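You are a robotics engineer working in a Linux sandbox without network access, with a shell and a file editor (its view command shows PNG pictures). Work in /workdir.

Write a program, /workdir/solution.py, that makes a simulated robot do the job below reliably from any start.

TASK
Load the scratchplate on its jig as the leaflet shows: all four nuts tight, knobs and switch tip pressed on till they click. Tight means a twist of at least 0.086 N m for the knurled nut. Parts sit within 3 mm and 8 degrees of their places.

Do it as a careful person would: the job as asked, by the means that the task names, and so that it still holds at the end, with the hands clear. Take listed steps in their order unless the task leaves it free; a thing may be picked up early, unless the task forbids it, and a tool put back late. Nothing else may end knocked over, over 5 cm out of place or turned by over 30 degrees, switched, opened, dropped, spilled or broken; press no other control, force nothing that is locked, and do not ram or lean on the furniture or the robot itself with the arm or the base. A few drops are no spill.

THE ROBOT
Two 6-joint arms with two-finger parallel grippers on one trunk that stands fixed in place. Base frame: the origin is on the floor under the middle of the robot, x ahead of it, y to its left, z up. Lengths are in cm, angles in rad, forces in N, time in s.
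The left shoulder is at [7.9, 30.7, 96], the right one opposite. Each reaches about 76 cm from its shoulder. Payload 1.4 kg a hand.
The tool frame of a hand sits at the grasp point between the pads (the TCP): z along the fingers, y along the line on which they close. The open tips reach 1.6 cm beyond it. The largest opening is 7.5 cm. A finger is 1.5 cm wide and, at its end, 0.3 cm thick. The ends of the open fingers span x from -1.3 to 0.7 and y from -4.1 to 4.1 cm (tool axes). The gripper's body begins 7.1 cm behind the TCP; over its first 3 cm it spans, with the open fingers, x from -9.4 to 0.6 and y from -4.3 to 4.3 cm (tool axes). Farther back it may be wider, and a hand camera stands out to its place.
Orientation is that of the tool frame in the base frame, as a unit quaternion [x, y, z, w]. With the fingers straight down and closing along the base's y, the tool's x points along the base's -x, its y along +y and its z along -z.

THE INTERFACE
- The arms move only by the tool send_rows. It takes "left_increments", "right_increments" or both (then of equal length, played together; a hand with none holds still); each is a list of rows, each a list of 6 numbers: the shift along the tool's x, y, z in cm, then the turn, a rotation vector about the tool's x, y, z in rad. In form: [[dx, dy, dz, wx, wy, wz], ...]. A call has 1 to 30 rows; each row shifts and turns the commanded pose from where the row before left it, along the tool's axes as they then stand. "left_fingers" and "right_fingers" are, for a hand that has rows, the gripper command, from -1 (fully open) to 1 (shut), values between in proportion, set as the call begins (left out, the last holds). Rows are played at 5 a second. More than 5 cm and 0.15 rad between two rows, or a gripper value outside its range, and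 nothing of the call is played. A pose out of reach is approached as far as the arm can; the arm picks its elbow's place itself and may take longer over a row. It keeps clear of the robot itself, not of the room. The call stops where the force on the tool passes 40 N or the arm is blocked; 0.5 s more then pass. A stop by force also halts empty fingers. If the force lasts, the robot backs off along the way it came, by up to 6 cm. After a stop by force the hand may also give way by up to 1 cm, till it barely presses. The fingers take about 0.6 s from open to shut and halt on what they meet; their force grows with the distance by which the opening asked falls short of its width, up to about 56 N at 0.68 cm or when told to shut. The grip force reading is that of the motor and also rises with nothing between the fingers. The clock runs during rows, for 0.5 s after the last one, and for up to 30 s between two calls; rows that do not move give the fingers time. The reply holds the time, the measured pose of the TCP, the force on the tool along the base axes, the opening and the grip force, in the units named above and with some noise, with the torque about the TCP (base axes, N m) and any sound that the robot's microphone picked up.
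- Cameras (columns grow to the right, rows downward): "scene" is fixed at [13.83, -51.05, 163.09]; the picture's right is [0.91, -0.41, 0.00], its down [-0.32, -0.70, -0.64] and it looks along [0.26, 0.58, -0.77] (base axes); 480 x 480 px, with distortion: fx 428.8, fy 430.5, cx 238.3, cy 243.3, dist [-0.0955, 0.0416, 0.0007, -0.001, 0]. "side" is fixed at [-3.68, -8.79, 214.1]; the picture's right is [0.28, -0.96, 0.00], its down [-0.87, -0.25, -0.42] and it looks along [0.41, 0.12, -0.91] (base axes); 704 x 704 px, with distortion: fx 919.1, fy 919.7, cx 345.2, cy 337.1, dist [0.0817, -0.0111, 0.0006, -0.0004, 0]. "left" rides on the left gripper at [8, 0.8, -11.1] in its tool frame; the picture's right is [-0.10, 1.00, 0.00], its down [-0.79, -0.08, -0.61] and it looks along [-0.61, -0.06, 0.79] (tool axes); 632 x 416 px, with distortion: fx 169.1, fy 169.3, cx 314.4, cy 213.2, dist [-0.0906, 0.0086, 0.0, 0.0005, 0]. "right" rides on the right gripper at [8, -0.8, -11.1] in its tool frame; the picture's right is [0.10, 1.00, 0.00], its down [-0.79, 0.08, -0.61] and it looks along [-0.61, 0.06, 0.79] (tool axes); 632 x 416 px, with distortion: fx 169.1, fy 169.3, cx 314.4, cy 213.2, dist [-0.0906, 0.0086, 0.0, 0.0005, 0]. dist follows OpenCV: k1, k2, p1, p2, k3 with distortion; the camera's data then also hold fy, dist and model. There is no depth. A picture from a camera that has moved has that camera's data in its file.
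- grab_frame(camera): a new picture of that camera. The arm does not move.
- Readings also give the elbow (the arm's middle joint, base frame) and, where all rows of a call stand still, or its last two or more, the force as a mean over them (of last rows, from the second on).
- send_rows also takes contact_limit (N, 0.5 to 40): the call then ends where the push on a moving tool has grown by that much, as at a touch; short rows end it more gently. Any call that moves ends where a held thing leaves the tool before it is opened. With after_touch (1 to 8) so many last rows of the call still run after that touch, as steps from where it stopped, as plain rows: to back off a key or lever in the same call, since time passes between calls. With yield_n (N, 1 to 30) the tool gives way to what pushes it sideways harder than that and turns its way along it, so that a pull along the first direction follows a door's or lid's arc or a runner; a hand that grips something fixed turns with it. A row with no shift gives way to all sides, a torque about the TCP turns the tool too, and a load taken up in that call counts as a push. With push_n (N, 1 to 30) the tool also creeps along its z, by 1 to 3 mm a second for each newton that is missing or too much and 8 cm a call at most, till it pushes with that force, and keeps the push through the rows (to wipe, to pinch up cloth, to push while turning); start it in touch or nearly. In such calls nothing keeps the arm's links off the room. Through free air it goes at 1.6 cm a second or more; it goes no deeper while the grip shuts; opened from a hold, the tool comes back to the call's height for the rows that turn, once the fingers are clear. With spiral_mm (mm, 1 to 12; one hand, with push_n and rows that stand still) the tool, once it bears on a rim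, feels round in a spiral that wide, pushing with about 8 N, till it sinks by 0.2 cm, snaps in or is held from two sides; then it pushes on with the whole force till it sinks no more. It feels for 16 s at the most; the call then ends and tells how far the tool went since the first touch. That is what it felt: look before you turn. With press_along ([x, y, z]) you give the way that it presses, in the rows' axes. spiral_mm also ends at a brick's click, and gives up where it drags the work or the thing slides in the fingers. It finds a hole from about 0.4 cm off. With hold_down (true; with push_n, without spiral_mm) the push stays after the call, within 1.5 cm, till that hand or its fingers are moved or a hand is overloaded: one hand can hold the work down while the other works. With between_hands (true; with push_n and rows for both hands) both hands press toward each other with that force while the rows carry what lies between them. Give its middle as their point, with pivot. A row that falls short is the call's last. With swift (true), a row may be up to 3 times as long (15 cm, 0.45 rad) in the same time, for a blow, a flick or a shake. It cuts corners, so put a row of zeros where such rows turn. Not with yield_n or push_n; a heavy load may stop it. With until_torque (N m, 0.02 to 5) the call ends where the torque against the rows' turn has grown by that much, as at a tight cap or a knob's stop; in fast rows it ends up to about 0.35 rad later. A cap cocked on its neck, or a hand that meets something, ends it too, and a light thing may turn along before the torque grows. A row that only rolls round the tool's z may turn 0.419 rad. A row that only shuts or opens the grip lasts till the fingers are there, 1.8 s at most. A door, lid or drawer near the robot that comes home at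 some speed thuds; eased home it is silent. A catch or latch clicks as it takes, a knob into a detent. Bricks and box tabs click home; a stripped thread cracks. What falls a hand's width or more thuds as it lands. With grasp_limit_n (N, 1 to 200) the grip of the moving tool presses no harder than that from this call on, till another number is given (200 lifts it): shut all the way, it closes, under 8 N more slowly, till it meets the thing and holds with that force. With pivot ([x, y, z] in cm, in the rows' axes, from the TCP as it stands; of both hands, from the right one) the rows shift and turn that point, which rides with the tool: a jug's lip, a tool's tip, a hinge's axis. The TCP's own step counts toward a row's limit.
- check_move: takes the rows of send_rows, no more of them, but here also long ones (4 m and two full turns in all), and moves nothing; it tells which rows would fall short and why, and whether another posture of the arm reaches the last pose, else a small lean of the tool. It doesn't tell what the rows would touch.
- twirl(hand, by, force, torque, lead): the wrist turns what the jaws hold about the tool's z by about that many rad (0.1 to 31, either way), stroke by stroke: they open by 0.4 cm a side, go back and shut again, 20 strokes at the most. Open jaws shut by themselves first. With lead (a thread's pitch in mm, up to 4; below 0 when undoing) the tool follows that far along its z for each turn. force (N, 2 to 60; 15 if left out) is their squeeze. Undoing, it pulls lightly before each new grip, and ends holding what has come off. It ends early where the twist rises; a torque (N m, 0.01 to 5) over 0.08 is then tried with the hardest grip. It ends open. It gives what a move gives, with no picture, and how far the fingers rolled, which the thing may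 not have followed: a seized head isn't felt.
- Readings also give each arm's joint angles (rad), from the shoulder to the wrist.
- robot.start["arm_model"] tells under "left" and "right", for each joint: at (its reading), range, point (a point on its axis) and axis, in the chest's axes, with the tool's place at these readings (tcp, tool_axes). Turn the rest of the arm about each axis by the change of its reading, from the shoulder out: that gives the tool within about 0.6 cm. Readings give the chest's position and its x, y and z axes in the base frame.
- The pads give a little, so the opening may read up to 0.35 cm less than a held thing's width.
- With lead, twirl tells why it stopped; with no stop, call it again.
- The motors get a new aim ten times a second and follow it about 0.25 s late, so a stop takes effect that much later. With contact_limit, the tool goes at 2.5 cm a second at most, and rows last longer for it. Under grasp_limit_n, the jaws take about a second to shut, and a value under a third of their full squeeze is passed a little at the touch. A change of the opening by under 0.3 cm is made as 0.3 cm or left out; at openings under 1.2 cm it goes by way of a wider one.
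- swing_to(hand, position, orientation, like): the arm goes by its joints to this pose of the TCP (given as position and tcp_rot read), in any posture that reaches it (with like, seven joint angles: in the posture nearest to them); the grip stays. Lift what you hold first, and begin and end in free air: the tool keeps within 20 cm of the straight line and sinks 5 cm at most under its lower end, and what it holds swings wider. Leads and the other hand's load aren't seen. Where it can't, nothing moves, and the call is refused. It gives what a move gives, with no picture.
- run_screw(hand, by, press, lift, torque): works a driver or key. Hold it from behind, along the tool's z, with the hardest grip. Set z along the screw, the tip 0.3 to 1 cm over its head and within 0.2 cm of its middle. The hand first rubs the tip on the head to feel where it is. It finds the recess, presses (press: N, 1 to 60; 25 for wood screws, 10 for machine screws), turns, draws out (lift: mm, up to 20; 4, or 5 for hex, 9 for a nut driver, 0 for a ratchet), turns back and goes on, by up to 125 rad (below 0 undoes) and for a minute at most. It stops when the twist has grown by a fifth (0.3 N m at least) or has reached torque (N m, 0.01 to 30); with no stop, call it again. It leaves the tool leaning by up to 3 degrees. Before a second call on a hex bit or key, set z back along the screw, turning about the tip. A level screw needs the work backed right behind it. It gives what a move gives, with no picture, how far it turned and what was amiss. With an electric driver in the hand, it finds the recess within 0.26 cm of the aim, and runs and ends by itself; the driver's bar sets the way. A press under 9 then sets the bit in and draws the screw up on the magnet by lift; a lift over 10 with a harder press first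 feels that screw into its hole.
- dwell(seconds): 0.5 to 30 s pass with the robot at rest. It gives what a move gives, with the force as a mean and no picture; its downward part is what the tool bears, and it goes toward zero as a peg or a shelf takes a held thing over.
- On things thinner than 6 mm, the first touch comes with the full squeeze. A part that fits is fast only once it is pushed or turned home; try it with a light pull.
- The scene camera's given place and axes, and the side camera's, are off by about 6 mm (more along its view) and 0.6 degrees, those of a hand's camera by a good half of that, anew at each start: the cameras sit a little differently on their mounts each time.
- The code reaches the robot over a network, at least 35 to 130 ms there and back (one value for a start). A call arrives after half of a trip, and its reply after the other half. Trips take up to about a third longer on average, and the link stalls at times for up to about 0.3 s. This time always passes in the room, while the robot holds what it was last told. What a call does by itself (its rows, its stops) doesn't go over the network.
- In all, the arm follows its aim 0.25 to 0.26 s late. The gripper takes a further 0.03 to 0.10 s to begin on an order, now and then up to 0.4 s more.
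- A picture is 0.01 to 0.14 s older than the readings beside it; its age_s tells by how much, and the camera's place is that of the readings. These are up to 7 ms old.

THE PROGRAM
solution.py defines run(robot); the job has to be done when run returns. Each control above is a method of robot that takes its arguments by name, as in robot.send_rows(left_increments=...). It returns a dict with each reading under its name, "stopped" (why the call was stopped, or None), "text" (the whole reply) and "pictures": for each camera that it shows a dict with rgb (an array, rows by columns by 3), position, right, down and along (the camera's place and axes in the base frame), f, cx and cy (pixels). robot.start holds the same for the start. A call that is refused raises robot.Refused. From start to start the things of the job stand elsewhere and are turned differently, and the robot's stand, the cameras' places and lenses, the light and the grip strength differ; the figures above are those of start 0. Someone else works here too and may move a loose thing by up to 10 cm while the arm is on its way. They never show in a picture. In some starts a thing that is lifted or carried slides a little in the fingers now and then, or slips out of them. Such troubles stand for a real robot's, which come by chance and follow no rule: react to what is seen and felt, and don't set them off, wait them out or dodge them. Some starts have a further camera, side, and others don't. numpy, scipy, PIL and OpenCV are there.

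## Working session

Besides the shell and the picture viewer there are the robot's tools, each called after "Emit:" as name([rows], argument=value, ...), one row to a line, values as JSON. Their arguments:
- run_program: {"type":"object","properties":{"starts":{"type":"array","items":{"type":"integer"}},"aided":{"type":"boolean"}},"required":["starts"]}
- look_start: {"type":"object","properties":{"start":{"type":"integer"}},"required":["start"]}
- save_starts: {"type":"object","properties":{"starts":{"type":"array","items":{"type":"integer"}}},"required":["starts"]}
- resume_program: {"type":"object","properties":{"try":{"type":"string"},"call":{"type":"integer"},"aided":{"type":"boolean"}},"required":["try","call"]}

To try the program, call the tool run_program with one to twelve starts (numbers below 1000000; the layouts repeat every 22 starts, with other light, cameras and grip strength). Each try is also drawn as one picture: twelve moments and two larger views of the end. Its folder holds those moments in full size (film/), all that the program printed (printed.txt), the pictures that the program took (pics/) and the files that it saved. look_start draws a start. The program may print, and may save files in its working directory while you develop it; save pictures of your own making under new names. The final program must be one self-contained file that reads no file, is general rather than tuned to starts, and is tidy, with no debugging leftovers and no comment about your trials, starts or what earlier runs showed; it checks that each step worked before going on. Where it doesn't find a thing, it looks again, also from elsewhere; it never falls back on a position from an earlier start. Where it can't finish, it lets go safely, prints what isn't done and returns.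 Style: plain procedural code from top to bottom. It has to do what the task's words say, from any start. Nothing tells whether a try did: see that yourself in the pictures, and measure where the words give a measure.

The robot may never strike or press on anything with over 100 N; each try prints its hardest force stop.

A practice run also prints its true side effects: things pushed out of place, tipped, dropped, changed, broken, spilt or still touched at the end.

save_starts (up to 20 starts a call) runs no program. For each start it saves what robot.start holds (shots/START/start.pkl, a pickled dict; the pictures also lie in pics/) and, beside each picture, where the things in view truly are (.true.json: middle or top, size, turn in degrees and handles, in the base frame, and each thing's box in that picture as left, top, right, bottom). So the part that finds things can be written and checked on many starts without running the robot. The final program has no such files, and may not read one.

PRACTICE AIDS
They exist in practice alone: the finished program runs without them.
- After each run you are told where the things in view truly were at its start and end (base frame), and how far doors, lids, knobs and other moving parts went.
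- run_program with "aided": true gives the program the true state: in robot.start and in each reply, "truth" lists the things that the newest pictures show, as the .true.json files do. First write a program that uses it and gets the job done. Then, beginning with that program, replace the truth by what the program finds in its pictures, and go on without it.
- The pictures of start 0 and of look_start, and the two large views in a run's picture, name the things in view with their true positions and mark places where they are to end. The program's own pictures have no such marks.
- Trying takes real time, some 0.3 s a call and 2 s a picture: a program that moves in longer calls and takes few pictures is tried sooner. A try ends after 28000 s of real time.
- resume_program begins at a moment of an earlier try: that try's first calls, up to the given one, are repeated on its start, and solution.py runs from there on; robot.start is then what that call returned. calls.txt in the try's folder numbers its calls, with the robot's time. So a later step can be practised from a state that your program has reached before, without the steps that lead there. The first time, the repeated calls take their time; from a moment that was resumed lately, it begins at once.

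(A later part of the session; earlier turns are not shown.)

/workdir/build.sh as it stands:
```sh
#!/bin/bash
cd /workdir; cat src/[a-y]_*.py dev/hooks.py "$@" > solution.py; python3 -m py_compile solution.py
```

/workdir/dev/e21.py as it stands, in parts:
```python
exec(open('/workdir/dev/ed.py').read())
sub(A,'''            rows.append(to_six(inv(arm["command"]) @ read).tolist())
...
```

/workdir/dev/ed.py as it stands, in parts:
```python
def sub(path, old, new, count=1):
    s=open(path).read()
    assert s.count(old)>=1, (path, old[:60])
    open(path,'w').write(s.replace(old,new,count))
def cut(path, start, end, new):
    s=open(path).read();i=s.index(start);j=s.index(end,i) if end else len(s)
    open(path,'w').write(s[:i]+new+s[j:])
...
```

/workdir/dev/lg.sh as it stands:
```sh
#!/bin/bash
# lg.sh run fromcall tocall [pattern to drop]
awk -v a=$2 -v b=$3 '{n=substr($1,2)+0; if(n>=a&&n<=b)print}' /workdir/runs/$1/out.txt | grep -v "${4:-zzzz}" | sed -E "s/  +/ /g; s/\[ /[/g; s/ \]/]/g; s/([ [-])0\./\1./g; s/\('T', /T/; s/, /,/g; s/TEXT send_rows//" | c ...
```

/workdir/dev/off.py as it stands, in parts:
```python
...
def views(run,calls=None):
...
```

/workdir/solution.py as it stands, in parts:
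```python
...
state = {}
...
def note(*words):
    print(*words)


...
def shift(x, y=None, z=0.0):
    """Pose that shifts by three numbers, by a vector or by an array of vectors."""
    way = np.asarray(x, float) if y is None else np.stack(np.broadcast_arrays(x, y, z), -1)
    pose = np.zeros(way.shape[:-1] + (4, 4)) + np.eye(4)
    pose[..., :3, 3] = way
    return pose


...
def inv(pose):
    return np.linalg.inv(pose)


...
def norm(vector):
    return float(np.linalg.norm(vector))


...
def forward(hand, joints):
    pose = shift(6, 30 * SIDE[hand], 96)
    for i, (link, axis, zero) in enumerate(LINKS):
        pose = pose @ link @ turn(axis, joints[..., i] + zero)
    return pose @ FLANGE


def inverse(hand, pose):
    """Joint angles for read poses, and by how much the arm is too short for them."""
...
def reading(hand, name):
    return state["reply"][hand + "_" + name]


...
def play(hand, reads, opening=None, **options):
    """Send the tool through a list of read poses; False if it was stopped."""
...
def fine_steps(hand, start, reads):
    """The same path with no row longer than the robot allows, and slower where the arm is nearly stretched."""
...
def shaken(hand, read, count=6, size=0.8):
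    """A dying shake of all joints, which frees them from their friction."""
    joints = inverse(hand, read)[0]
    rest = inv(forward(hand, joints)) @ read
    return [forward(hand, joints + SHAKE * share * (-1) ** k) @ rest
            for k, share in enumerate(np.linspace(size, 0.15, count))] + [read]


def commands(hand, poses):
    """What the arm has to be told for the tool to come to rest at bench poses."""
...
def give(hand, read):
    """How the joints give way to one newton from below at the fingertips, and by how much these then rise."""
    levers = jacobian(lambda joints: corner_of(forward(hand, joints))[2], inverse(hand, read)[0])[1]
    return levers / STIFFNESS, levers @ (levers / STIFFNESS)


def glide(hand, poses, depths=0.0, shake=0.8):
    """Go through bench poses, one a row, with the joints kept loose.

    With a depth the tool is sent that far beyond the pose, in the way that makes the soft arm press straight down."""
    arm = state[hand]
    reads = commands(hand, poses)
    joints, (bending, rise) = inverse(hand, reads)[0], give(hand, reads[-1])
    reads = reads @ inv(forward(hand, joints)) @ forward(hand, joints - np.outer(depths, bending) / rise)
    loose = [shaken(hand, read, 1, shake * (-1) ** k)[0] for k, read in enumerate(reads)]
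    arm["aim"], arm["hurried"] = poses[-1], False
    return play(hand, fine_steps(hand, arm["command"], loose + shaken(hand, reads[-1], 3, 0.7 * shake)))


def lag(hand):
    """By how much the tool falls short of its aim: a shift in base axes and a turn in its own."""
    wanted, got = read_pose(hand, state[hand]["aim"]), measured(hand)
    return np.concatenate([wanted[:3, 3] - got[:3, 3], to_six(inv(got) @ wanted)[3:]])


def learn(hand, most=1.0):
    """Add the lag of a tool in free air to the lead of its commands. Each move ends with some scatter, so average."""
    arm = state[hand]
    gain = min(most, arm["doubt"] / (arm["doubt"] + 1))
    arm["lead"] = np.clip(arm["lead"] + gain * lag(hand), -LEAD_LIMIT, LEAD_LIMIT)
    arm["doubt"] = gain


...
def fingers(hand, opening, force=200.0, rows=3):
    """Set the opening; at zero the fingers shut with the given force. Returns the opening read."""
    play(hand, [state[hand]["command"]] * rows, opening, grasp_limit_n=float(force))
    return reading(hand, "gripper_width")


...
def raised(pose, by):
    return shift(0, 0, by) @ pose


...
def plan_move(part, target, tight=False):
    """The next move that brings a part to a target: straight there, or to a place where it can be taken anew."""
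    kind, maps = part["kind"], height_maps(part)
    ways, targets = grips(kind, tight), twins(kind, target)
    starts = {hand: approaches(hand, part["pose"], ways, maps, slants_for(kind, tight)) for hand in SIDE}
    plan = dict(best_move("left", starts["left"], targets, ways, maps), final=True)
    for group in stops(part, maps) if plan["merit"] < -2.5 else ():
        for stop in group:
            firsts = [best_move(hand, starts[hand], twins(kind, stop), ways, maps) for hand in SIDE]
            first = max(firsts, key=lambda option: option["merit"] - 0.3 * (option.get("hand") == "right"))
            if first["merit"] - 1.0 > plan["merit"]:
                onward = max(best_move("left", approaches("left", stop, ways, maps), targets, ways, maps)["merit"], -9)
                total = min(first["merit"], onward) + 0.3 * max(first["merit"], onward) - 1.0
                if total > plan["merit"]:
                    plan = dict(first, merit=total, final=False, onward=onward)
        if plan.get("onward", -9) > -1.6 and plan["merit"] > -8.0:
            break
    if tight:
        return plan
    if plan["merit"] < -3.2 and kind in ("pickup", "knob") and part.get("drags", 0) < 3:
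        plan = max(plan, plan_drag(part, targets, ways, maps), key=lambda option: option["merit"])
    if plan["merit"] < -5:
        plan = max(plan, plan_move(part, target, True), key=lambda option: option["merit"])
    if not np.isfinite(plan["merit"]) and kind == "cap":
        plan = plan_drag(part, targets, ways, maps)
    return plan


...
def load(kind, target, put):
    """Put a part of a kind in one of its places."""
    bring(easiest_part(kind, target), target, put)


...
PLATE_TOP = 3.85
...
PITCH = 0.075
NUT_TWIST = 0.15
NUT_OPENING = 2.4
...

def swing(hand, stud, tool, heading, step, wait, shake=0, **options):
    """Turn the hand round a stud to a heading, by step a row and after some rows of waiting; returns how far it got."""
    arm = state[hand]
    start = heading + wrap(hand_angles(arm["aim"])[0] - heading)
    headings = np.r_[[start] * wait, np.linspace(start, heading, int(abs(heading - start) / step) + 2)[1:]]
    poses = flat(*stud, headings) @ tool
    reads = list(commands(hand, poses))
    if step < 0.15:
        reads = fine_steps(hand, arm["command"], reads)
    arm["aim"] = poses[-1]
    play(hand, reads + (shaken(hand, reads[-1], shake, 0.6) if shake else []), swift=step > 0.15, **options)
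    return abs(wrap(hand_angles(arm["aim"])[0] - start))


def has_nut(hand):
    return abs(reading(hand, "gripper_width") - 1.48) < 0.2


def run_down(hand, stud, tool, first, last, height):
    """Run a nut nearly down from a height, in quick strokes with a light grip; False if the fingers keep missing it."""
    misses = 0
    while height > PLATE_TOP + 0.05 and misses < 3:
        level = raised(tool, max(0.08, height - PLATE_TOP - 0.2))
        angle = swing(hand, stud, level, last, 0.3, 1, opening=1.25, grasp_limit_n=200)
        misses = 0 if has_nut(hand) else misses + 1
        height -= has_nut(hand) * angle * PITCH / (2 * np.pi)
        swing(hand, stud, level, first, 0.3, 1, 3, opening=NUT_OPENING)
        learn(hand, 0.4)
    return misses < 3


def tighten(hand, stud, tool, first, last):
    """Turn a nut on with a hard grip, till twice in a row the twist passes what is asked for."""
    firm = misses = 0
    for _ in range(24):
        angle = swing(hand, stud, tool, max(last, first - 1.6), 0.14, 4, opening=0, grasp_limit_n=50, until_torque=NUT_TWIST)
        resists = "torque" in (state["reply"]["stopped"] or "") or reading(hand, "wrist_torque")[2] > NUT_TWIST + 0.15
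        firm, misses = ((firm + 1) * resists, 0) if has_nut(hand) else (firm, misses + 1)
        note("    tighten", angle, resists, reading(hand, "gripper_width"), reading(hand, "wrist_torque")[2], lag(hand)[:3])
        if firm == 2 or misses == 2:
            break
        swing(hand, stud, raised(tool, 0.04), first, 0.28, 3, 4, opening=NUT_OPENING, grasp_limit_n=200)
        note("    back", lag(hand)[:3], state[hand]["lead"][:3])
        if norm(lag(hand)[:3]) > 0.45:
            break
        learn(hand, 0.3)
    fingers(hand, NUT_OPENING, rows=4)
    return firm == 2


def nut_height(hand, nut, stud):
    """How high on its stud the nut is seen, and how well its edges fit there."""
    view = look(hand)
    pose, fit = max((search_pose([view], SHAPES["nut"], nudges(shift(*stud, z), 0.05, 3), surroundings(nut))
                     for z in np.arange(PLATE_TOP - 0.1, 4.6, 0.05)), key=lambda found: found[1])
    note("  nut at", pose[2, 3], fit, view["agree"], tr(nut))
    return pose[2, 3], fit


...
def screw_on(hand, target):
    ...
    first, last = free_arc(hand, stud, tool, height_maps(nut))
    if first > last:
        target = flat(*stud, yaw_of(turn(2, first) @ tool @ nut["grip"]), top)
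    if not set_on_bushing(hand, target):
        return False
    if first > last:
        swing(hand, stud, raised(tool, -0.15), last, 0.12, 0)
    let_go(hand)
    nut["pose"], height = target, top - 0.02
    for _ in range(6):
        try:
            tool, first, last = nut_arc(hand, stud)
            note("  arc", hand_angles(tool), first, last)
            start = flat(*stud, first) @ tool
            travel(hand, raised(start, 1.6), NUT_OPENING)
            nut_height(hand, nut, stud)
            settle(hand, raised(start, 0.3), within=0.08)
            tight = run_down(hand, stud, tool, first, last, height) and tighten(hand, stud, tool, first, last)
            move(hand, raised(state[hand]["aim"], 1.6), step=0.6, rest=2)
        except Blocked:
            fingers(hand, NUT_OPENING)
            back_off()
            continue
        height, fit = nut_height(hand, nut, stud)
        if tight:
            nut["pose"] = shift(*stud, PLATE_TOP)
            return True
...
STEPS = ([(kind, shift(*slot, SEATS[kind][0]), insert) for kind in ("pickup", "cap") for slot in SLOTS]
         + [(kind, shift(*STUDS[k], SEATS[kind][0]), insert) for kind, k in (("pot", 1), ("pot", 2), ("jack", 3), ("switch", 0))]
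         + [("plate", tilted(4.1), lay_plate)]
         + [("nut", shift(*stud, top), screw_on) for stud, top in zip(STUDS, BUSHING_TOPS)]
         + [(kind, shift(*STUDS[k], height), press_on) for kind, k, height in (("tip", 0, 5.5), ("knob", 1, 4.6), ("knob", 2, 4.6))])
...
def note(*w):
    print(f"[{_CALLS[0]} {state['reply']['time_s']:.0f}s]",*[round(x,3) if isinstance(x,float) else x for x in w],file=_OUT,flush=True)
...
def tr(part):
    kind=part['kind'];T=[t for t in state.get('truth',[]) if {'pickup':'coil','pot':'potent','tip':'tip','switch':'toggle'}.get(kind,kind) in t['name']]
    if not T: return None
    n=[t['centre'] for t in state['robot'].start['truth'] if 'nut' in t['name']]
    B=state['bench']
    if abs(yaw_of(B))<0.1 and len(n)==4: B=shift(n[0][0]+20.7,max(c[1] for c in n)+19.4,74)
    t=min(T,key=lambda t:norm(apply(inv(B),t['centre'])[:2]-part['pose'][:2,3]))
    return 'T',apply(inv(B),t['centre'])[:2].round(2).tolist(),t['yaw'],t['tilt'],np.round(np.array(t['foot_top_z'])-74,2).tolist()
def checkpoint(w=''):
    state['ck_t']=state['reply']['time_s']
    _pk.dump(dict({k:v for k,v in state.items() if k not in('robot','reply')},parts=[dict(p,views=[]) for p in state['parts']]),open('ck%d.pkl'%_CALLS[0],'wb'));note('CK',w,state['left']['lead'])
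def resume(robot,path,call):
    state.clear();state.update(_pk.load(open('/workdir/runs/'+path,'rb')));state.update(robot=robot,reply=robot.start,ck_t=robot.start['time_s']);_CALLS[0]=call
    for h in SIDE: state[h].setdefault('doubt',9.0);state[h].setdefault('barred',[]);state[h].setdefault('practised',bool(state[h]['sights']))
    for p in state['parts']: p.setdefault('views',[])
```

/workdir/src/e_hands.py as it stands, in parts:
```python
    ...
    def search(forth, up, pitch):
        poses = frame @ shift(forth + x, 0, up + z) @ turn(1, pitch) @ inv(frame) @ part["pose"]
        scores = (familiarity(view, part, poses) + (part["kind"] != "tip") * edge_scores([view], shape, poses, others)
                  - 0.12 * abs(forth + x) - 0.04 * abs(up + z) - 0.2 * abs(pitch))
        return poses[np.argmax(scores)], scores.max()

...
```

```bash
cd /workdir && cat > dev/w32.py <<'E'
import re,glob
for f in sorted(glob.glob('runs/0[23][0-9]_*/out.txt')):
    L=open(f).read().split('\n');out=[];cur=None
    for l in L:
        m=re.match(r'\[(\d+) (\d+)s\]\s+(.*)',l)
        if not m: continue
        c,t=int(m[1]),m[3]
        if t.startswith('arc'):
            w=t.split(']')[1].split();cur=dict(arc=float(w[0])-float(w[1]),lean=t.split('[')[1].split()[1],T=[],c0=None,c1=None);out.append(cur)
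        elif t.startswith('nut at') and cur and cur['c0'] is None:
            cur['c0']=c;cur['y']=re.search(r"\[(-?[\d.]+), (-?[\d.]+)\]",t)[2] if "'T'" in t else '?'
        elif t.startswith('tighten') and cur:
            w=t.split()
            if cur['c1'] is None: cur['c1']=c
            cur['T'].append((float(w[1]),w[2]=='True'))
    s=''
    for o in out[:6]:
        if o['c1']:
            n=(o['c1']-o['c0']-2)//2;free=0
            for a,r in o['T']:
                free+=a
                if r: break
            s+=' | y%s a%.1f n%d +%.1f%s'%(o['y'],o['arc'],n,free,'' if r else '!')
    if s: print(f[5:-8],s)
E
python3 dev/w32.py
```

```text
020_start35  | y4.8 a2.3 n15 +2.5 | y-0.1 a2.0 n17 +4.3 | y-4.9 a2.0 n18 +3.2 | y-9.5 a1.6 n31 +0.0
023_start44  | y4.8 a2.4 n15 +3.6 | y0.0 a2.4 n14 +2.6 | y-4.9 a2.4 n14 +2.7 | y-9.5 a2.4 n20 +1.6
023_start48  | y4.8 a2.0 n18 +3.0 | y-0.1 a2.1 n16 +4.7 | y-4.9 a2.0 n17 +3.5 | y-9.5 a1.6 n0 +3.2
023_start64  | y4.8 a2.0 n17 +4.5 | y-0.1 a2.0 n17 +4.5
024_start70  | y4.8 a2.3 n15 +2.8 | y0.0 a2.1 n16 +3.0 | y-4.9 a2.0 n17 +4.1 | y-9.5 a1.7 n4 +0.3 | y-9.5 a1.6 n1 +0.4
024_start71  | y4.8 a2.4 n14 +3.1 | y0.0 a2.4 n14 +3.2 | y-4.8 a2.4 n14 +2.6 | y-9.5 a2.2 n22 +0.0
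024_start74  | y4.8 a2.4 n15 +5.1
024_start76  | y4.8 a2.4 n14 +3.1 | y0.0 a2.4 n15 +3.2 | y-4.9 a2.4 n14 +3.1 | y-9.5 a2.4 n22 +1.6
024_start79  | y4.8 a2.0 n18 +3.3 | y-0.1 a2.0 n17 +2.6 | y-4.9 a2.0 n19 +6.4 | y-9.5 a1.6 n31 +1.6
024_start84  | y4.94 a2.4 n14 +2.8 | y4.94 a2.4 n1 +1.7 | y0.13 a2.4 n15 +2.8 | y-4.68 a2.4 n14 +2.8 | y-9.42 a2.4 n19 +0.0
024_start86  | y4.8 a2.0 n17 +4.0 | y-0.1 a2.0 n17 +4.0 | y-4.8 a1.8 n21 +1.5 | y-9.5 a1.6 n32 +0.7
024_start87  | y4.8 a2.4 n14 +3.2 | y-0.1 a2.4 n15 +3.5 | y-4.9 a2.4 n14 +3.0 | y-9.5 a2.3 n22 +1.7
030_start100  | y4.8 a2.0 n18 +2.8 | y0.0 a2.0 n17 +2.8 | y-4.8 a1.8 n19 +2.6 | y-9.5 a1.6 n33 +0.0
030_start102  | y4.8 a2.4 n14 +3.6 | y-0.1 a2.4 n14 +3.5 | y-4.9 a2.4 n15 +3.2 | y-9.5 a2.4 n21 +1.9
030_start103  | y4.8 a2.4 n15 +3.5 | y-0.1 a2.4 n14 +2.9 | y-4.8 a2.4 n15 +3.0 | y-9.5 a2.3 n20 +0.0
030_start49  | y4.8 a2.4 n14 +3.3 | y-0.1 a2.4 n14 +3.3 | y-4.9 a2.4 n15 +3.9 | y-9.5 a2.2 n21 +0.3
030_start67  | y4.8 a1.8 n20 +4.2 | y0.0 a1.6 n21 +4.5 | y0.0 a1.9 n1 +3.1! | y0.0 a1.9 n0 +1.6 | y0.0 a1.9 n1 +0.0 | y-4.8 a1.6 n22 +3.9
030_start72  | y4.8 a2.2 n16 +1.4 | y0.0 a2.0 n18 +1.6!
030_start74  | y4.8 a2.4 n14 +2.8 | y0.0 a2.4 n14 +2.8 | y-4.8 a2.4 n14 +2.8 | y-9.5 a2.4 n20 +3.2
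030_start76  | y4.8 a2.4 n14 +3.6 | y0.0 a2.4 n14 +3.1 | y-0.1 a2.4 n1 +0.3 | y0.0 a2.4 n0 +0.3 | y-0.1 a2.4 n0 +0.4 | y-0.1 a2.4 n0 +0.4
030_start90  | y4.8 a1.8 n19 +3.3 | y-0.1 a1.9 n18 +2.7 | y-4.9 a1.6 n21 +3.6 | y-9.5 a1.6 n0 +0.0
030_start95  | y4.8 a2.4 n14 +3.4 | y-0.1 a2.4 n15 +2.7 | y-4.8 a2.4 n14 +3.3 | y-9.5 a2.5 n18 +0.1
030_start99  | y4.7 a1.9 n19 +2.4 | y-0.1 a1.5 n23 +3.0!
```

```bash
cd /workdir && for r in 030_start67 030_start76; do echo == $r; grep -n "arc\|tighten\|back\|nut at\|CK nut\|TEXT" runs/$r/out.txt | sed -E "s/  +/ /g; s/\[ /[/g; s/ \]/]/g; s/([ [-])0\./\1./g; s/\('T', /T/; s/, /,/g; s/TEXT send_rows//; s/the commanded pose is now the measured one//" | awk '/CK nut/{n++} n==1' | cut -d: -f2- | cut -c1-130; done
```

```text
== 030_start67
[529 1074s] CK nut [. . . . . .]
[546 1111s] arc [. .4 .] .674 -.926
[550 1120s] nut at 4.4 .51 (94,99) T[-4.9,.0],-154.0,0,[4.3,4.7])
[594 1247s] tighten 1.6 False 1.48 .11 [-.072 -.062 -.017]
[595 1251s] back [-.114 -.039 .008] [-.04 -.076 .03]
[596 1258s] tighten 1.6 False 1.42 .09 [-.092 .038 -.057]
[597 1262s] back [.026 -.049 -.022] [-.045 -.077 .03]
[598 1262s]  stopped in row 17 (left hand): the torque grew by the amount asked; 
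[598 1268s] tighten 1.258 True 1.42 -.03 [. -. .]
[599 1272s] back [-.104 -.009 .018] [. . .]
[600 1272s]  stopped in row 14 (left hand): the held thing left the tool; 
[600 1276s] tighten 1.062 False .0 -.03 [. -. .]
[601 1279s] back [.176 -.049 -.112] [. . .]
[602 1279s]  stopped in row 18 (left hand): the held thing left the tool; 
[602 1287s] tighten 1.584 False .46 .02 [. -. .]
[606 1292s] nut at 3.85 .452 (86,94) T[-4.9,.0],-115.0,0,[3.8,4.3])
[606 1292s] arc [. .45 .] .774 -1.126
[608 1297s] nut at 3.85 .496 (98,99) T[-4.9,.0],-115.0,0,[3.8,4.3])
[612 1308s] tighten 1.6 False .46 .07 [.052 -.048 -.409]
[613 1312s] back [-.037 .058 -.026] [.037 -.001 .088]
[614 1312s]  stopped in row 17 (left hand): the held thing left the tool; 
[614 1316s] tighten 1.536 False .46 -.01 [. -. .]
[618 1321s] nut at 3.75 .514 (86,90) T[-4.9,.0],-115.0,0,[3.8,4.3])
[618 1321s] arc [. .45 .] .874 -1.026
[620 1326s] nut at 3.75 .451 (93,93) T[-4.9,.0],-115.0,0,[3.8,4.3])
[623 1335s] tighten 1.6 False 1.45 .14 [-. -.126 .006]
[624 1338s] back [-.079 -.1 -.151] [.085 -.004 .112]
[625 1338s]  stopped in row 7 (left hand): the torque grew by the amount asked; 
[625 1340s] tighten .019 True 1.45 -.06 [-. -. .]
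[626 1343s] back [-.019 -.03 -.091] [. . .]
[627 1343s]  stopped in row 19 (left hand): the held thing left the tool; 
[627 1350s] tighten 1.604 False .46 -.01 [. -. .]
[628 1354s] back [.061 -.21 -.071] [. . .]
[629 1354s]  stopped in row 17 (left hand): the held thing left the tool; 
[629 1358s] tighten 1.069 False .0 -.07 [. -. .]
[633 1362s] nut at 3.9 .502 (85,89) T[-5.0,.0],-127.0,3,[3.9,4.4])
[633 1362s] arc [. .45 .] .874 -1.026
[636 1368s] nut at 3.8 .472 (92,93) T[-5.0,.0],-127.0,3,[3.9,4.4])
[640 1373s]  stopped in row 6 (left hand): the torque grew by the amount asked; 
[640 1375s] tighten .002 True 1.42 .02 [-. -. .]
[641 1378s] back [.003 -.02 -.] [. . .]
[642 1378s]  stopped in row 17 (left hand): the held thing left the tool; 
[642 1382s] tighten 1.193 False .41 .02 [. -. .]
[643 1385s] back [.013 -.01 .05] [. . .]
[644 1385s]  stopped in row 6 (left hand): the torque grew by the amount asked; 
[644 1387s] tighten .005 True 1.42 -.05 [-. -. .]
[648 1392s] nut at 3.85 .479 (93,93) T[-4.9,.0],-128.0,0,[3.8,4.3])
== 030_start76
[413 862s] CK nut [. . . . . .]
[435 907s] arc [. .1 .] 1.183 -1.217
[437 913s] nut at 4.55 .436 (89,89) T[-4.9,.0],-158.0,0,[4.3,4.7])
[468 1015s] tighten 1.6 False 1.44 .13 [.027 -.017 -.007]
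[469 1019s] back [-.006 .099 -.046] [.031 -.03 .101]
[470 1019s]  stopped in row 16 (left hand): the torque grew by the amount asked; 
[470 1026s] tighten 1.518 True 1.41 -.11 [-. . -.]
[471 1030s] back [.104 .239 -.006] [. . .]
[472 1034s] tighten 1.6 False 1.44 .16 [.107 .073 .003]
[473 1038s] back [.054 .119 -.006] [.031 .072 -.002]
[474 1038s]  stopped in row 7 (left hand): the torque grew by the amount asked; 
[474 1041s] tighten .128 True 1.44 -.04 [. . -.]
[475 1043s] back [-.036 -.031 -.016] [. . .]
[476 1043s]  stopped in row 15 (left hand): the held thing left the tool; 
[476 1049s] tighten 1.424 False .0 .01 [-. . -.]
[477 1052s] back [.414 .059 -.056] [. . .]
[478 1056s] tighten 1.6 False 1.44 .28 [.127 .083 -.107]
[479 1060s] back [.334 .059 .004] [.124 .018 -.017]
[480 1064s] tighten 1.6 False 1.44 .17 [.107 .003 -.027]
[481 1068s] back [.104 .089 .034] [.202 .031 -.016]
[482 1074s] tighten 1.6 True 1.44 .34 [-.133 .043 -.087]
[483 1078s] back [-.136 -.281 .014] [.221 .048 -.009]
[484 1078s]  stopped in row 11 (left hand): the held thing left the tool; 
[484 1081s] tighten .801 False .0 .03 [-. . -.]
[485 1084s] back [.314 .039 .004] [. . .]
[486 1087s] tighten 1.6 False 1.44 .28 [.077 .093 -.007]
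[487 1091s] back [.104 -.111 -.026] [.094 .012 .001]
[488 1091s]  stopped in row 10 (left hand): the held thing left the tool; 
[488 1095s] tighten .722 False .0 .05 [-. . -.]
[489 1098s] back [.184 .049 -.016] [. . .]
[490 1102s] tighten 1.6 False 1.44 .26 [.347 .003 -.047]
[491 1106s] back [.074 -.021 -.016] [.055 .015 -.005]
[492 1106s]  stopped in row 8 (left hand): the torque grew by the amount asked; 
[492 1109s] tighten .387 True 1.44 .03 [-. . -.]
[493 1112s] back [.054 -.001 -.056] [. . .]
[494 1116s] tighten 1.6 False 1.44 .27 [.197 .083 -.037]
[495 1120s] back [.044 .229 -.046] [.016 -. -.017]
[496 1124s] tighten 1.6 False 1.44 .29 [.227 .043 -.047]
[497 1128s] back [-.096 -.011 .004] [.027 .052 -.027]
[498 1128s]  stopped in row 13 (left hand): the held thing left the tool; 
[498 1132s] tighten 1.15 False .0 .06 [-. . -.]
[499 1135s] back [.114 .189 .004] [. . .]
[500 1135s]  stopped in row 16 (left hand): the held thing left the tool; 
[500 1139s] tighten 1.33 False .0 -.04 [-. . -.]
[504 1143s] nut at 3.8 .569 (95,95) T[-4.9,-.1],163.0,0,[3.8,4.3])
[504 1143s] arc [. .1 .] 1.183 -1.217
[507 1150s] nut at 3.8 .583 (89,89) T[-4.9,-.1],163.0,0,[3.8,4.3])
[511 1156s]  stopped in row 7 (left hand): the torque grew by the amount asked; 
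[511 1158s] tighten .255 True 1.44 -.06 [. . -.]
[512 1160s] back [.147 .164 -.057] [. . .]
[513 1164s] tighten 1.6 False 1.44 .29 [.073 -.003 -.027]
[514 1168s] back [.477 .244 .003] [.044 .049 -.017]
[518 1172s] nut at 3.75 .597 (91,91) T[-4.9,.0],163.0,0,[3.8,4.3])
[518 1172s] arc [. .1 .] 1.183 -1.217
[520 1175s] nut at 3.75 .586 (89,89) T[-4.9,.0],163.0,0,[3.8,4.3])
[523 1179s]  stopped in row 7 (left hand): the torque grew by the amount asked; 
[523 1181s] tighten .26 True 1.44 .0 [. . -.]
[524 1184s] back [-.06 .038 -.086] [. . .]
[525 1187s] tighten 1.6 False 1.44 .25 [.038 .104 -.067]
[526 1191s] back [-.14 -.142 .004] [-.018 .011 -.026]
[527 1191s]  stopped in row 12 (left hand): the held thing left the tool; 
[527 1195s] tighten .92 False .0 .04 [-. . -.]
[528 1198s] back [.18 -.062 -.006] [. . .]
[529 1204s] tighten 1.6 False 1.41 .26 [.238 .044 -.037]
[530 1207s] back [.37 .098 -.026] [.054 -.019 -.002]
[531 1211s] tighten 1.6 False 1.44 .22 [.308 -.006 -.067]
[532 1215s] back [-.04 -.062 -.016] [.139 .004 -.008]
[533 1221s] tighten 1.6 False 1.41 .26 [.288 .024 -.037]
[534 1224s] back [.32 .208 -.026] [.132 -.008 -.011]
[535 1228s] tighten 1.6 False 1.44 .19 [.138 .044 -.027]
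[536 1232s] back [.15 .038 -.026] [.182 .025 -.015]
[537 1236s] tighten 1.6 False 1.44 .2 [.018 .124 -.077]
[538 1240s] back [-.04 -.042 .004] [.203 .03 -.018]
[539 1240s]  stopped in row 7 (left hand): the torque grew by the amount asked; 
[539 1243s] tighten .286 True 1.41 -.03 [. . -.]
[540 1246s] back [.14 .138 .024] [. . .]
[541 1250s] tighten 1.6 False 1.41 .22 [-.032 .114 -.017]
[542 1254s] back [-.1 -.072 -.056] [.042 .041 .007]
[543 1259s] tighten 1.6 False 1.41 .13 [.078 .044 -.047]
[544 1263s] back [.31 .268 .004] [.019 .025 -.006]
[545 1263s]  stopped in row 16 (left hand): the held thing left the tool; 
[545 1267s] tighten 1.562 False .0 -.02 [-. . -.]
[546 1270s] back [.24 .038 -.136] [. . .]
[547 1275s] tighten 1.6 False 1.41 .28 [.068 .084 -.097]
[548 1278s] back [.36 .128 -.016] [.072 .011 -.041]
[549 1283s] tighten 1.6 False 1.41 .17 [.058 .034 -.047]
[550 1286s] back [.09 .098 .014] [.155 .041 -.044]
[551 1286s]  stopped in row 15 (left hand): the held thing left the tool; 
[551 1292s] tighten 1.407 False .0 .03 [-. . -.]
[552 1296s] back [.14 -.012 -.136] [. . .]
[553 1300s] tighten 1.6 False 1.44 .12 [.098 .014 -.057]
[554 1303s] back [.33 .108 -.006] [.042 -.004 -.041]
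[555 1307s] tighten 1.6 False 1.37 .25 [-.512 .174 -.067]
[556 1311s] back [-.21 -.172 -.006] [.118 .021 -.042]
[557 1311s]  stopped in row 13 (left hand): the held thing left the tool; 
[557 1314s] tighten 1.051 False .0 -.01 [-. . -.]
[558 1317s] back [.3 .098 -.076] [. . .]
[559 1321s] tighten 1.6 False 1.41 .14 [-.012 .064 -.127]
[560 1325s] back [-.07 -.182 .004] [.09 .029 -.023]
[561 1325s]  stopped in row 13 (left hand): the held thing left the tool; 
[561 1328s] tighten 1.058 False .0 .04 [-. . -.]
[562 1331s] back [.1 .108 -.046] [. . .]
[563 1331s]  stopped in row 16 (left hand): the held thing left the tool; 
[563 1335s] tighten 1.6 False .0 .02 [-. . -.]
[567 1340s] nut at 3.75 .599 (91,91) T[-4.9,-.1],156.0,0,[3.8,4.3])
[567 1340s] arc [. .1 .] 1.183 -1.217
[570 1347s] nut at 3.75 .562 (89,89) T[-4.9,-.1],156.0,0,[3.8,4.3])
[573 1351s]  stopped in row 8 (left hand): the torque grew by the amount asked; 
[573 1354s] tighten .366 True 1.41 -.02 [. . -.]
[574 1356s] back [.169 .139 .033] [. . .]
[575 1360s] tighten 1.6 False .57 .04 [-1.04 .314 -.107]
[576 1364s] back [-.171 -.131 -.017] [.051 .042 .01]
[577 1364s]  stopped in row 16 (left hand): the held thing left the tool; 
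[577 1369s] tighten 1.599 False .0 -.01 [-. . -.]
[581 1374s] nut at 3.8 .514 (91,91) T[-4.9,-.1],156.0,0,[3.8,4.3])
[581 1374s] arc [. .1 .] 1.183 -1.217
[584 1381s] nut at 3.8 .597 (89,89) T[-4.9,-.1],156.0,0,[3.8,4.3])
[587 1385s]  stopped in row 9 (left hand): the torque grew by the amount asked; 
[587 1387s] tighten .392 True 1.41 -.11 [. . -.]
[588 1390s] back [.144 .136 -.043] [. . .]
[589 1395s] tighten 1.6 False 1.44 .09 [.194 .024 -.003]
[590 1399s] back [.384 .206 -.013] [.043 .041 -.013]
[591 1403s] tighten 1.6 False 1.44 .05 [.174 -.006 -.033]
[592 1407s] back [-.186 -.154 -.043] [.132 .088 -.016]
[593 1407s]  stopped in row 12 (left hand): the held thing left the tool; 
[593 1411s] tighten .916 False .0 .0 [-. . -.]
[594 1414s] back [.124 .006 -.023] [. . .]
[595 1420s] tighten 1.6 False 1.44 .1 [.304 -.056 -.023]
[596 1423s] back [.054 -.064 -.033] [.037 .002 -.007]
[597 1423s]  stopped in row 7 (left hand): the torque grew by the amount asked; 
[597 1425s] tighten .071 True 1.48 -.19 [. . -.]
[598 1428s] back [-.046 .006 -.003] [. . .]
[599 1428s]  stopped in row 7 (left hand): the torque grew by the amount asked; 
[599 1430s] tighten .042 True 1.48 -.13 [. . -.]
[603 1435s] nut at 3.75 .593 (91,91) T[-4.9,-.1],154.0,0,[3.8,4.3])
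```

```bash
cd /workdir && cat > dev/w33.py <<'E'
import re,glob
for f in sorted(glob.glob('runs/0[23][0-9]_*/out.txt')):
    s=''
    for l in open(f).read().split('\n'):
        m=re.match(r'\[(\d+) (\d+)s\]\s+(.*)',l)
        if not m: continue
        t=m[3]
        if t.startswith('arc'): s+=' |'
        elif t.startswith('tighten'):
            w=t.split()
            s+=' '+('S%.1f'%float(w[1]) if w[2]=='True' else 'x' if float(w[3])<1.28 else '%d'%round(100*float(w[4])))
    if s: print(f[5:-8],s[:260])
E
python3 dev/w33.py; python3 - <<'E'
exec(open('/workdir/dev/off.py').read())
v=views('030_start76',(603,))[0]
print([t for t in v['truth'] if 'nut' in t['name']][:2])
E
```

```text
020_start35  | 6 S0.9 S0.1 | 12 8 S1.1 S0.0 | 8 23 S0.0 x S0.0 | S0.0 S0.2
023_start44  | 5 13 S0.4 S0.1 | 7 S1.0 S0.9 | 9 S1.1 S0.4 | x S0.0 S0.0
023_start48  | 9 S1.4 S0.1 | x 8 S1.5 S0.2 | 11 16 S0.3 S0.1 | | x x S0.0 S0.0
023_start64  | 7 18 S1.3 S0.1 | 9 12 S1.3 S0.1
024_start70  | 12 S1.2 S0.2 | 5 S1.4 S0.6 | 8 13 S0.9 S0.2 | | S0.3 x x x x | x S0.2 S0.3
024_start71  | 7 S1.5 S0.1 | 7 S1.6 S0.3 | 7 S1.0 S0.1 | S0.0 x x x S0.0
024_start74  | 6 7 10 S0.3 x x x x
024_start76  | 4 S1.5 x x x S0.3 | 13 S1.6 S0.6 | 6 S1.5 S0.1 | x S0.0 S0.1 S0.0
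024_start79  | 9 20 S0.1 S0.1 | 9 S1.0 S0.2 | x x 9 S1.6 S0.4 | 11 S0.0 S0.0
024_start84  | 7 S1.2 x x x x | 25 S0.1 S0.1 | 7 S1.2 S0.3 | 6 S1.2 S0.3 | S0.0 S0.1
024_start86  | -1 8 S0.8 x S0.3 | 4 6 S0.8 S0.3 | S1.5 S0.6 | S0.7 S0.1
024_start87  | 8 S1.6 S0.3 | 5 13 S0.3 S0.4 | 7 S1.4 S0.1 | 29 S0.1 S0.1
030_start100  | 4 S1.2 S0.4 | 9 S1.2 S0.3 | 9 S1.0 S0.2 | S0.0 S0.0
030_start102  | 9 11 S0.4 S0.5 | 11 11 S0.3 S0.9 | 5 S1.6 S0.6 | 25 S0.3 23 23 5 3 S0.4 6 x 4 5 x 5 8 6 14 S0.0 S0.1
030_start103  | 8 8 S0.3 S0.2 | 3 S1.3 S0.8 | 8 S1.4 S1.4 | S0.0 S0.1
030_start49  | 5 11 S0.1 S0.1 | 4 17 S0.1 S1.5 | 5 16 S0.7 16 24 S0.4 x S1.6 | S0.3 S0.1
030_start67  | 10 13 S1.0 S0.5 | 11 9 S1.3 x x | x x | 14 S0.0 x x | S0.0 x S0.0 | 9 16 S0.7 S0.5 | S0.0 28 x 6 x x | S0.0 x x | x x | x | x S0.0 S0.0
030_start72  | S1.4 S0.5 | 6 | | | | |
030_start74  | 2 S1.2 S0.9 | 0 S1.2 S1.6 | 11 S1.2 S0.1 | 21 27 S0.0 S0.0
030_start76  | 8 12 S0.4 24 20 S1.6 S0.2 | 13 S1.5 16 S0.1 x 28 17 S1.6 x 28 x 26 S0.4 27 29 x x | S0.3 29 | S0.3 25 x 26 22 26 19 20 S0.3 22 13 x 28 17 x 12 25 x 14 x x | S0.4 x x | S0.4 9 5 x 10 S0.1 S0.0 | 3 S1.2 27 x | S0.3 23 x 7 8 S1.6 x x | x S1.6 | S0.3 x | S0.3 S
030_start90  | 10 15 S0.1 S0.3 | 12 S1.1 S0.2 | 4 12 S0.4 S0.2 | | S0.0 S0.0
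030_start95  | 8 14 S0.2 S1.6 | 6 S1.1 S0.4 | 8 14 S0.1 S0.2 | S0.1 S0.2
030_start99  | 13 S0.8 S0.2 | 5 x | | | | |
[{'name': 'knurled nut', 'centre': [49.9, 27.9, 78.1], 'size': [1.6, 1.5, 0.4], 'yaw': 154.0, 'tilt': 0, 'foot_top_z': [77.8, 78.3]}, {'name': 'knurled nut', 'centre': [34.1, 4.8, 75.5], 'size': [1.6, 1.5, 0.4], 'yaw': -90.0, 'tilt': 0, 'foot_top_z': [75.3, 75.7]}]
```

```bash
cd /workdir && cp -r src dev/src_ctx11 && cat > dev/e40.py <<'E'
exec(open('/workdir/dev/ed.py').read())
cut(A,'def glide(','def lag(','''def pressing(hand, reads, depths):
    """Commands that lie some depths beyond read poses, in the way that makes the soft arm press straight down."""
    joints, ways = inverse(hand, reads)[0], np.array([np.divide(*give(hand, read)) for read in reads])
    return reads @ inv(forward(hand, joints)) @ forward(hand, joints - np.reshape(depths, (-1, 1)) * ways)


def glide(hand, poses, depths=0.0, shake=0.8):
    """Go through bench poses, one a row, with the joints kept loose; with depths the tool presses down there."""
    arm = state[hand]
    reads = pressing(hand, commands(hand, poses), depths)
    loose = [shaken(hand, read, 1, shake * (-1) ** k)[0] for k, read in enumerate(reads)]
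    arm["aim"], arm["hurried"] = poses[-1], False
    return play(hand, fine_steps(hand, arm["command"], loose + shaken(hand, reads[-1], 3, 0.7 * shake)))


''')
sub(G,'''def swing(hand, stud, tool, heading, step, wait, shake=0, **options):
    """Turn the hand round a stud to a heading, by step a row and after some rows of waiting; returns how far it got."""''',
'''def swing(hand, stud, tool, heading, step, wait, shake=0, depth=0.0, **options):
    """Turn the hand round a stud to a heading, by step a row and after some rows of waiting; returns how far it got.

    With a depth it presses down meanwhile, so that the part under the nut is not lifted out of its pocket."""''')
sub(G,'''    reads = list(commands(hand, poses))
''','''    reads = list(pressing(hand, commands(hand, poses), depth * (np.arange(len(poses)) >= wait)))
''')
sub(G,'swing(hand, stud, level, last, 0.3, 1, opening=1.25, grasp_limit_n=200)','swing(hand, stud, level, last, 0.3, 1, depth=0.4, opening=1.25, grasp_limit_n=200)')
cut(G,'def tighten(','def nut_height(','''def tighten(hand, stud, tool, first, last, firm):
    """Turn a nut on with a hard grip. firm counts how often the twist has passed what is asked for; two is enough."""
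    misses = 0
    for _ in range(20):
        angle = swing(hand, stud, tool, max(last, first - (0.5 if firm else 1.0)), 0.14, 4, depth=0.3,
                      opening=0, grasp_limit_n=50, until_torque=NUT_TWIST)
        resists = "torque" in (state["reply"]["stopped"] or "") or reading(hand, "wrist_torque")[2] > NUT_TWIST + 0.13
        firm, misses = (firm + resists, 0) if has_nut(hand) else (firm, misses + 1)
        note("    tighten", angle, resists, reading(hand, "gripper_width"), reading(hand, "wrist_torque")[2], lag(hand)[:3])
        if firm > 1 or misses > 1:
            break
        swing(hand, stud, raised(tool, 0.04), first, 0.28, 3, 4, opening=NUT_OPENING, grasp_limit_n=200)
        note("    back", lag(hand)[:3], state[hand]["lead"][:3])
        if norm(lag(hand)[:3]) > 0.45:
            break
        learn(hand, 0.3)
    fingers(hand, NUT_OPENING, rows=4)
    return firm


''')
sub(G,'NUT_TWIST = 0.15','NUT_TWIST = 0.13')
sub(G,'''    nut["pose"], height = target, top - 0.02
''','''    nut["pose"], height, firm = target, PLATE_TOP + 0.92 * (top - PLATE_TOP), 0
''')
sub(G,'''            tight = run_down(hand, stud, tool, first, last, height) and tighten(hand, stud, tool, first, last)
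''','''            if run_down(hand, stud, tool, first, last, height):
                firm = tighten(hand, stud, tool, first, last, firm)
''')
sub(G,'''        if tight:
            nut["pose"]''','''        if firm > 1:
            nut["pose"]''')
E
python3 dev/e40.py && cat dev/ed.py && cat > dev/x2.py <<'E'
def bob_test(hand, stud, tool, first, last, height):
    level = raised(tool, 0.25)
    pot=dict(kind='pot',pose=shift(*stud))
    for depth in (0.0,0.4):
        for share in (0.3,0.6,1.0,0.3,0.6,1.0):
            z0=lag(hand)[2]
            swing(hand, stud, level, first+share*(last-first), 0.3, 1, depth=depth, opening=1.25, grasp_limit_n=200)
            state['robot'].grab_frame(camera=hand)
            note('bob',depth,share,'lag before',z0,'after',lag(hand)[:3],reading(hand,'gripper_width'),tr(pot),tr(dict(kind='nut',pose=shift(*stud))))
            swing(hand, stud, level, first, 0.3, 1, 3, opening=NUT_OPENING)
            learn(hand,0.4)
    return _rd(hand, stud, tool, first, last, height-0.15)
_rd=run_down
def main(robot):
    global run_down
    resume(robot,'030_start72/ck425.pkl',425)
    run_down=bob_test
    load(*STEPS[12]);checkpoint('nut')
    run_down=_rd
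    load(*STEPS[13]);checkpoint('nut')
E
./build.sh dev/x2.py && grep -n "^STEPS" -A5 solution.py | head -8; head -c 600 dev/x1.py
```

```text
def sub(path, old, new, count=1):
    s=open(path).read()
    assert s.count(old)>=1, (path, old[:60])
    open(path,'w').write(s.replace(old,new,count))
def cut(path, start, end, new):
    s=open(path).read();i=s.index(start);j=s.index(end,i) if end else len(s)
    open(path,'w').write(s[:i]+new+s[j:])
A,B,C,D,E,F,G,H=['/workdir/src/'+n+'.py' for n in 'a_core b_see c_parts d_plan e_hands f_job g_fasten h_run'.split()]
2620:STEPS = ([(kind, shift(*slot, SEATS[kind][0]), insert) for kind in ("pickup", "cap") for slot in SLOTS]
2621-         + [(kind, shift(*STUDS[k], SEATS[kind][0]), insert) for kind, k in (("pot", 1), ("pot", 2), ("jack", 3), ("switch", 0))]
2622-         + [("plate", tilted(4.1), lay_plate)]
2623-         + [("nut", shift(*stud, top), screw_on) for stud, top in zip(STUDS, BUSHING_TOPS)]
2624-         + [(kind, shift(*STUDS[k], height), press_on) for kind, k, height in (("tip", 0, 5.5), ("knob", 1, 4.6), ("knob", 2, 4.6))])
2625-

def layout():
    import json,glob
    mine=np.array([t['centre'][:2] for t in state['robot'].start['truth'] if 'coil' in t['name'] or 'cap' in t['name'] or 'jack' in t['name']])
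    def d(n):
        T=json.load(open(glob.glob('/workdir/shots/%d/pics/*scene.true.json'%n)[0]));T=T if isinstance(T,list) else T['things']
        P=np.array([t['centre'][:2] for t in T]);return np.linalg.norm(mine[:,None]-P,axis=2).min(1).mean()
    return min(range(22),key=d)
def drop_test(seed,kinds):
    rng=np.random.default_rng(seed);survey()
    for kind in kinds:
        checkpoint('DROPTEST '+kind)
      
```

Emit:
resume_program(try="030_start72", call=425, aided=true)

```text
start 72: the program ran to its end; ended at 1270 s after 169 calls; force stops 0; side effects: none; picture: runs/031_start72/film.png
truly, at the start (base frame, cm): single-coil pickup middle [43.5, 37.0, 75.0], turned -13.0 degrees; pickup cap middle [49.6, 17.9, 74.9], turned 82.0 degrees; single-coil pickup middle [47.0, 28.4, 75.0], turned -93.0 degrees; pickup cap middle [70.3, 7.6, 74.9], turned 68.0 degrees; single-coil pickup middle [47.9, 22.8, 75.0], turned 94.0 degrees; pickup cap middle [43.3, 10.9, 74.9], turned 127.0 degrees; toggle switch middle [49.7, 34.6, 76.5], turned 90.0 degrees; potentiometer middle [55.2, 7.2, 75.8], turned -30.0 degrees; potentiometer middle [49.1, 1.5, 75.8], turned -13.0 degrees; output jack middle [43.5, -20.7, 75.5], turned -116.0 degrees; tortoiseshell scratchplate middle [64.0, -8.9, 75.3], turned -90.0 degrees; knurled nut middle [44.1, 3.6, 75.5], turned -90.0 degrees; knurled nut middle [44.1, -0.2, 75.5], turned -90.0 degrees; knurled nut middle [44.1, -4.0, 75.5], turned -90.0 degrees; knurled nut middle [44.1, -7.8, 75.5], turned -90.0 degrees; dome knob middle [51.5, -13.0, 74.9], turned -144.0 degrees
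truly, at the end (base frame, cm): single-coil pickup middle [67.2, 30.6, 77.2], turned -90.0 degrees; pickup cap middle [67.2, 25.0, 77.4], turned 91.0 degrees; single-coil pickup middle [67.2, 25.0, 77.2], turned -90.0 degrees; pickup cap middle [67.2, 19.4, 77.4], turned 91.0 degrees; single-coil pickup middle [67.2, 19.4, 77.2], turned 90.0 degrees; pickup cap middle [67.1, 30.6, 77.4], turned 91.0 degrees; toggle switch middle [59.9, 27.8, 77.5], turned 90.0 degrees; potentiometer middle [59.6, 23.0, 78.0], turned -93.0 degrees; potentiometer middle [59.6, 18.2, 78.0], turned -91.0 degrees; output jack middle [61.2, 13.5, 76.9], turned -90.0 degrees; tortoiseshell scratchplate middle [64.8, 23.3, 77.7], turned -89.0 degrees; knurled nut middle [59.9, 27.8, 78.1], turned -76.0 degrees; knurled nut middle [59.9, 22.9, 78.1], turned -150.0 degrees; knurled nut middle [44.1, -4.0, 75.5], turned -90.0 degrees; knurled nut middle [59.9, 18.2, 78.1], turned -79.0 degrees; dome knob middle [51.5, -13.0, 74.9], turned -144.0 degrees
```

```bash
cd /workdir && W=200 dev/lg.sh 031_start72 425 700 "align\|  peck" | sed 's/the commanded pose is now the measured one//' | head -70
```

```text
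[425 866s] plan nut left True -.2
[428 878s] pick nut left [. .4 -.]
[429 878s] fit .45 .735 [-.117 -.12 -. -. . .] (69,74)
[431 883s] lag [-.009 -.014 -.019 .001 .003 -.006] width 1.48 1.52 32.6 T[-20.7,-19.4],-78.0,0,[3.8,4.3])
[432 883s] held .428 [-.032 -.003 .054 .001 .005 -.004] (78,91)
[435 890s] slid? .80255497 .8074682 .04 1.332 1.332 [-. . .] [-5.043 .071 6.978] T[-20.7,-19.4],-78.0,0,[3.8,4.3])
[444 904s] down [-.006 .001 .02 -.002 -.002 .] (84,88) T[-20.7,-19.4],-77.0,0,[3.8,4.3])
[448 914s] arc [. .35 .] .98 -1.32
[450 920s] nut at 4.3 .564 (85,90) T[-20.7,-19.4],-77.0,0,[3.8,4.3])
[455 928s] bob .0 .3 lag before .003 after [.047 -.07 -.004] 1.46 T[-21.0,-24.3],-93.0,0,[2.1,5.8]) ('T',[-20.7,-19.4],-77.0,0,[3.8,4.3])
[458 932s] bob .0 .6 lag before -.037 after [-.03 -.035 -.001] 1.46 T[-21.0,-24.3],-93.0,0,[2.1,5.8]) ('T',[-20.6,-19.4],-77.0,0,[3.9,4.3])
[461 938s] bob .0 1.0 lag before -.097 after [-.17 .042 -.026] 1.46 T[-21.1,-24.3],-93.0,0,[2.1,5.9]) ('T',[-20.7,-19.4],-76.0,0,[3.9,4.3])
[464 944s] bob .0 .3 lag before -.037 after [-.103 -.14 .076] 1.48 T[-21.0,-24.3],-93.0,0,[2.1,5.8]) ('T',[-20.7,-19.4],-76.0,0,[3.8,4.3])
[467 948s] bob .0 .6 lag before .113 after [-.03 -.115 .099] 1.46 T[-21.0,-24.2],-93.0,0,[2.2,5.9]) ('T',[-20.7,-19.4],-77.0,0,[3.9,4.4])
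[470 954s] bob .0 1.0 lag before -.107 after [-.48 .082 -.356] 1.46 T[-21.0,-24.3],-93.0,0,[2.1,5.8]) ('T',[-20.7,-19.4],-77.0,0,[3.8,4.3])
[473 959s] bob .4 .3 lag before .103 after [.027 -.15 .206] 1.48 T[-21.0,-24.2],-93.0,0,[2.1,5.8]) ('T',[-20.7,-19.5],-77.0,0,[3.8,4.3])
[476 964s] bob .4 .6 lag before -.017 after [-.04 -.015 .089] 1.48 T[-21.0,-24.3],-93.0,0,[2.1,5.8]) ('T',[-20.7,-19.5],-77.0,0,[3.8,4.3])
[479 970s] bob .4 1.0 lag before .103 after [-.21 .142 .154] 1.46 T[-21.1,-24.2],-93.0,0,[2.1,5.8]) ('T',[-20.7,-19.5],-76.0,0,[3.8,4.3])
[482 975s] bob .4 .3 lag before .173 after [.177 -.15 .206] 1.5 T[-21.0,-24.2],-93.0,0,[2.1,5.8]) ('T',[-20.7,-19.5],-76.0,0,[3.8,4.3])
[485 980s] bob .4 .6 lag before .003 after [-.06 -.025 .199] 1.48 T[-21.1,-24.3],-93.0,0,[2.1,5.8]) ('T',[-20.7,-19.5],-77.0,0,[3.8,4.3])
[488 985s] bob .4 1.0 lag before .003 after [-.2 .082 .164] 1.46 T[-21.1,-24.2],-93.0,1,[2.1,5.8]) ('T',[-20.7,-19.4],-77.0,1,[3.8,4.3])
[506 1037s]  stopped in row 9 (left hand): the held thing left the tool; 
[510 1049s]  stopped in row 13 (left hand): the torque grew by the amount asked; 
[510 1053s] tighten .757 True .0 -.06 [. . .]
[511 1056s] back [.323 -.035 .043] [. . .]
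[512 1059s] tighten 1.0 True 1.43 .29 [.028 .017 .069]
[513 1062s] back [.133 -.135 -.007] [.097 -.01 .013]
[514 1065s] tighten .5 False 1.43 .25 [.021 -.006 .066]
[515 1068s] back [.163 .045 .023] [.128 -.042 .012]
[516 1070s] tighten .5 False 1.41 .23 [.191 -.116 .096]
[517 1073s] back [-.017 .025 .043] [.158 -.033 .016]
[518 1073s]  stopped in row 6 (left hand): the torque grew by the amount asked; 
[518 1075s] tighten .013 True 1.44 -.04 [. . .]
[522 1079s] nut at 3.8 .489 (85,92) T[-20.7,-19.4],-76.0,0,[3.8,4.3])
[522 1079s] CK nut [. . . . . .]
[522 1079s] plan nut left True -.2
[523 1088s] pick nut left [-. .4 .]
[524 1088s] fit .459 .774 [-.118 -.3 . . . .] (103,112)
[526 1092s] lag [.08 .071 -.118 .005 .004 -.001] width 1.5 1.52 27.0 T[-20.7,-24.3],-151.0,0,[3.8,4.3])
[527 1092s] held .437 [-.112 -.014 .184 .004 .006 -.001] (97,113)
[531 1101s] slid? .54660773 .5498477 .04 .918 .918 [. . -.] [-5.106 -4.746 6.763] T[-20.7,-19.4],-76.0,0,[3.8,4.3])
[537 1112s] down [-.01 -.053 -.057 .001 -.006 .005] (97,100) T[-20.7,-19.4],-76.0,0,[3.8,4.3])
[541 1122s] arc [. .35 .] .694 -1.206
[544 1129s] nut at 4.35 .571 (98,98) T[-20.7,-19.4],-76.0,0,[3.8,4.3])
[582 1236s] tighten 1.0 False 1.44 .06 [-.051 -.111 .08]
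[583 1240s] back [-.019 -.1 .045] [-.077 .064 -.018]
[584 1243s] tighten 1.0 False 1.44 .06 [-.101 -.051 .02]
[585 1246s] back [.051 -.03 .035] [-.078 .06 -.016]
[586 1251s] tighten 1.0 False 1.43 .07 [-.031 .019 .09]
[587 1254s] back [.031 -.03 .025] [-.075 .059 -.014]
[588 1254s]  stopped in row 13 (left hand): the torque grew by the amount asked; 
[588 1260s] tighten .957 True 1.46 -.08 [. . .]
[589 1263s] back [-.039 .02 .055] [. . .]
[590 1263s]  stopped in row 8 (left hand): the torque grew by the amount asked; 
[590 1265s] tighten .189 True 1.43 -.08 [. . .]
[594 1270s] nut at 3.85 .523 (99,99) T[-20.7,-19.4],-76.0,0,[3.8,4.3])
[594 1270s] CK nut [. . . . . .]
[594 1270s] real 1460.19 cpu 8.084 rss 119
```

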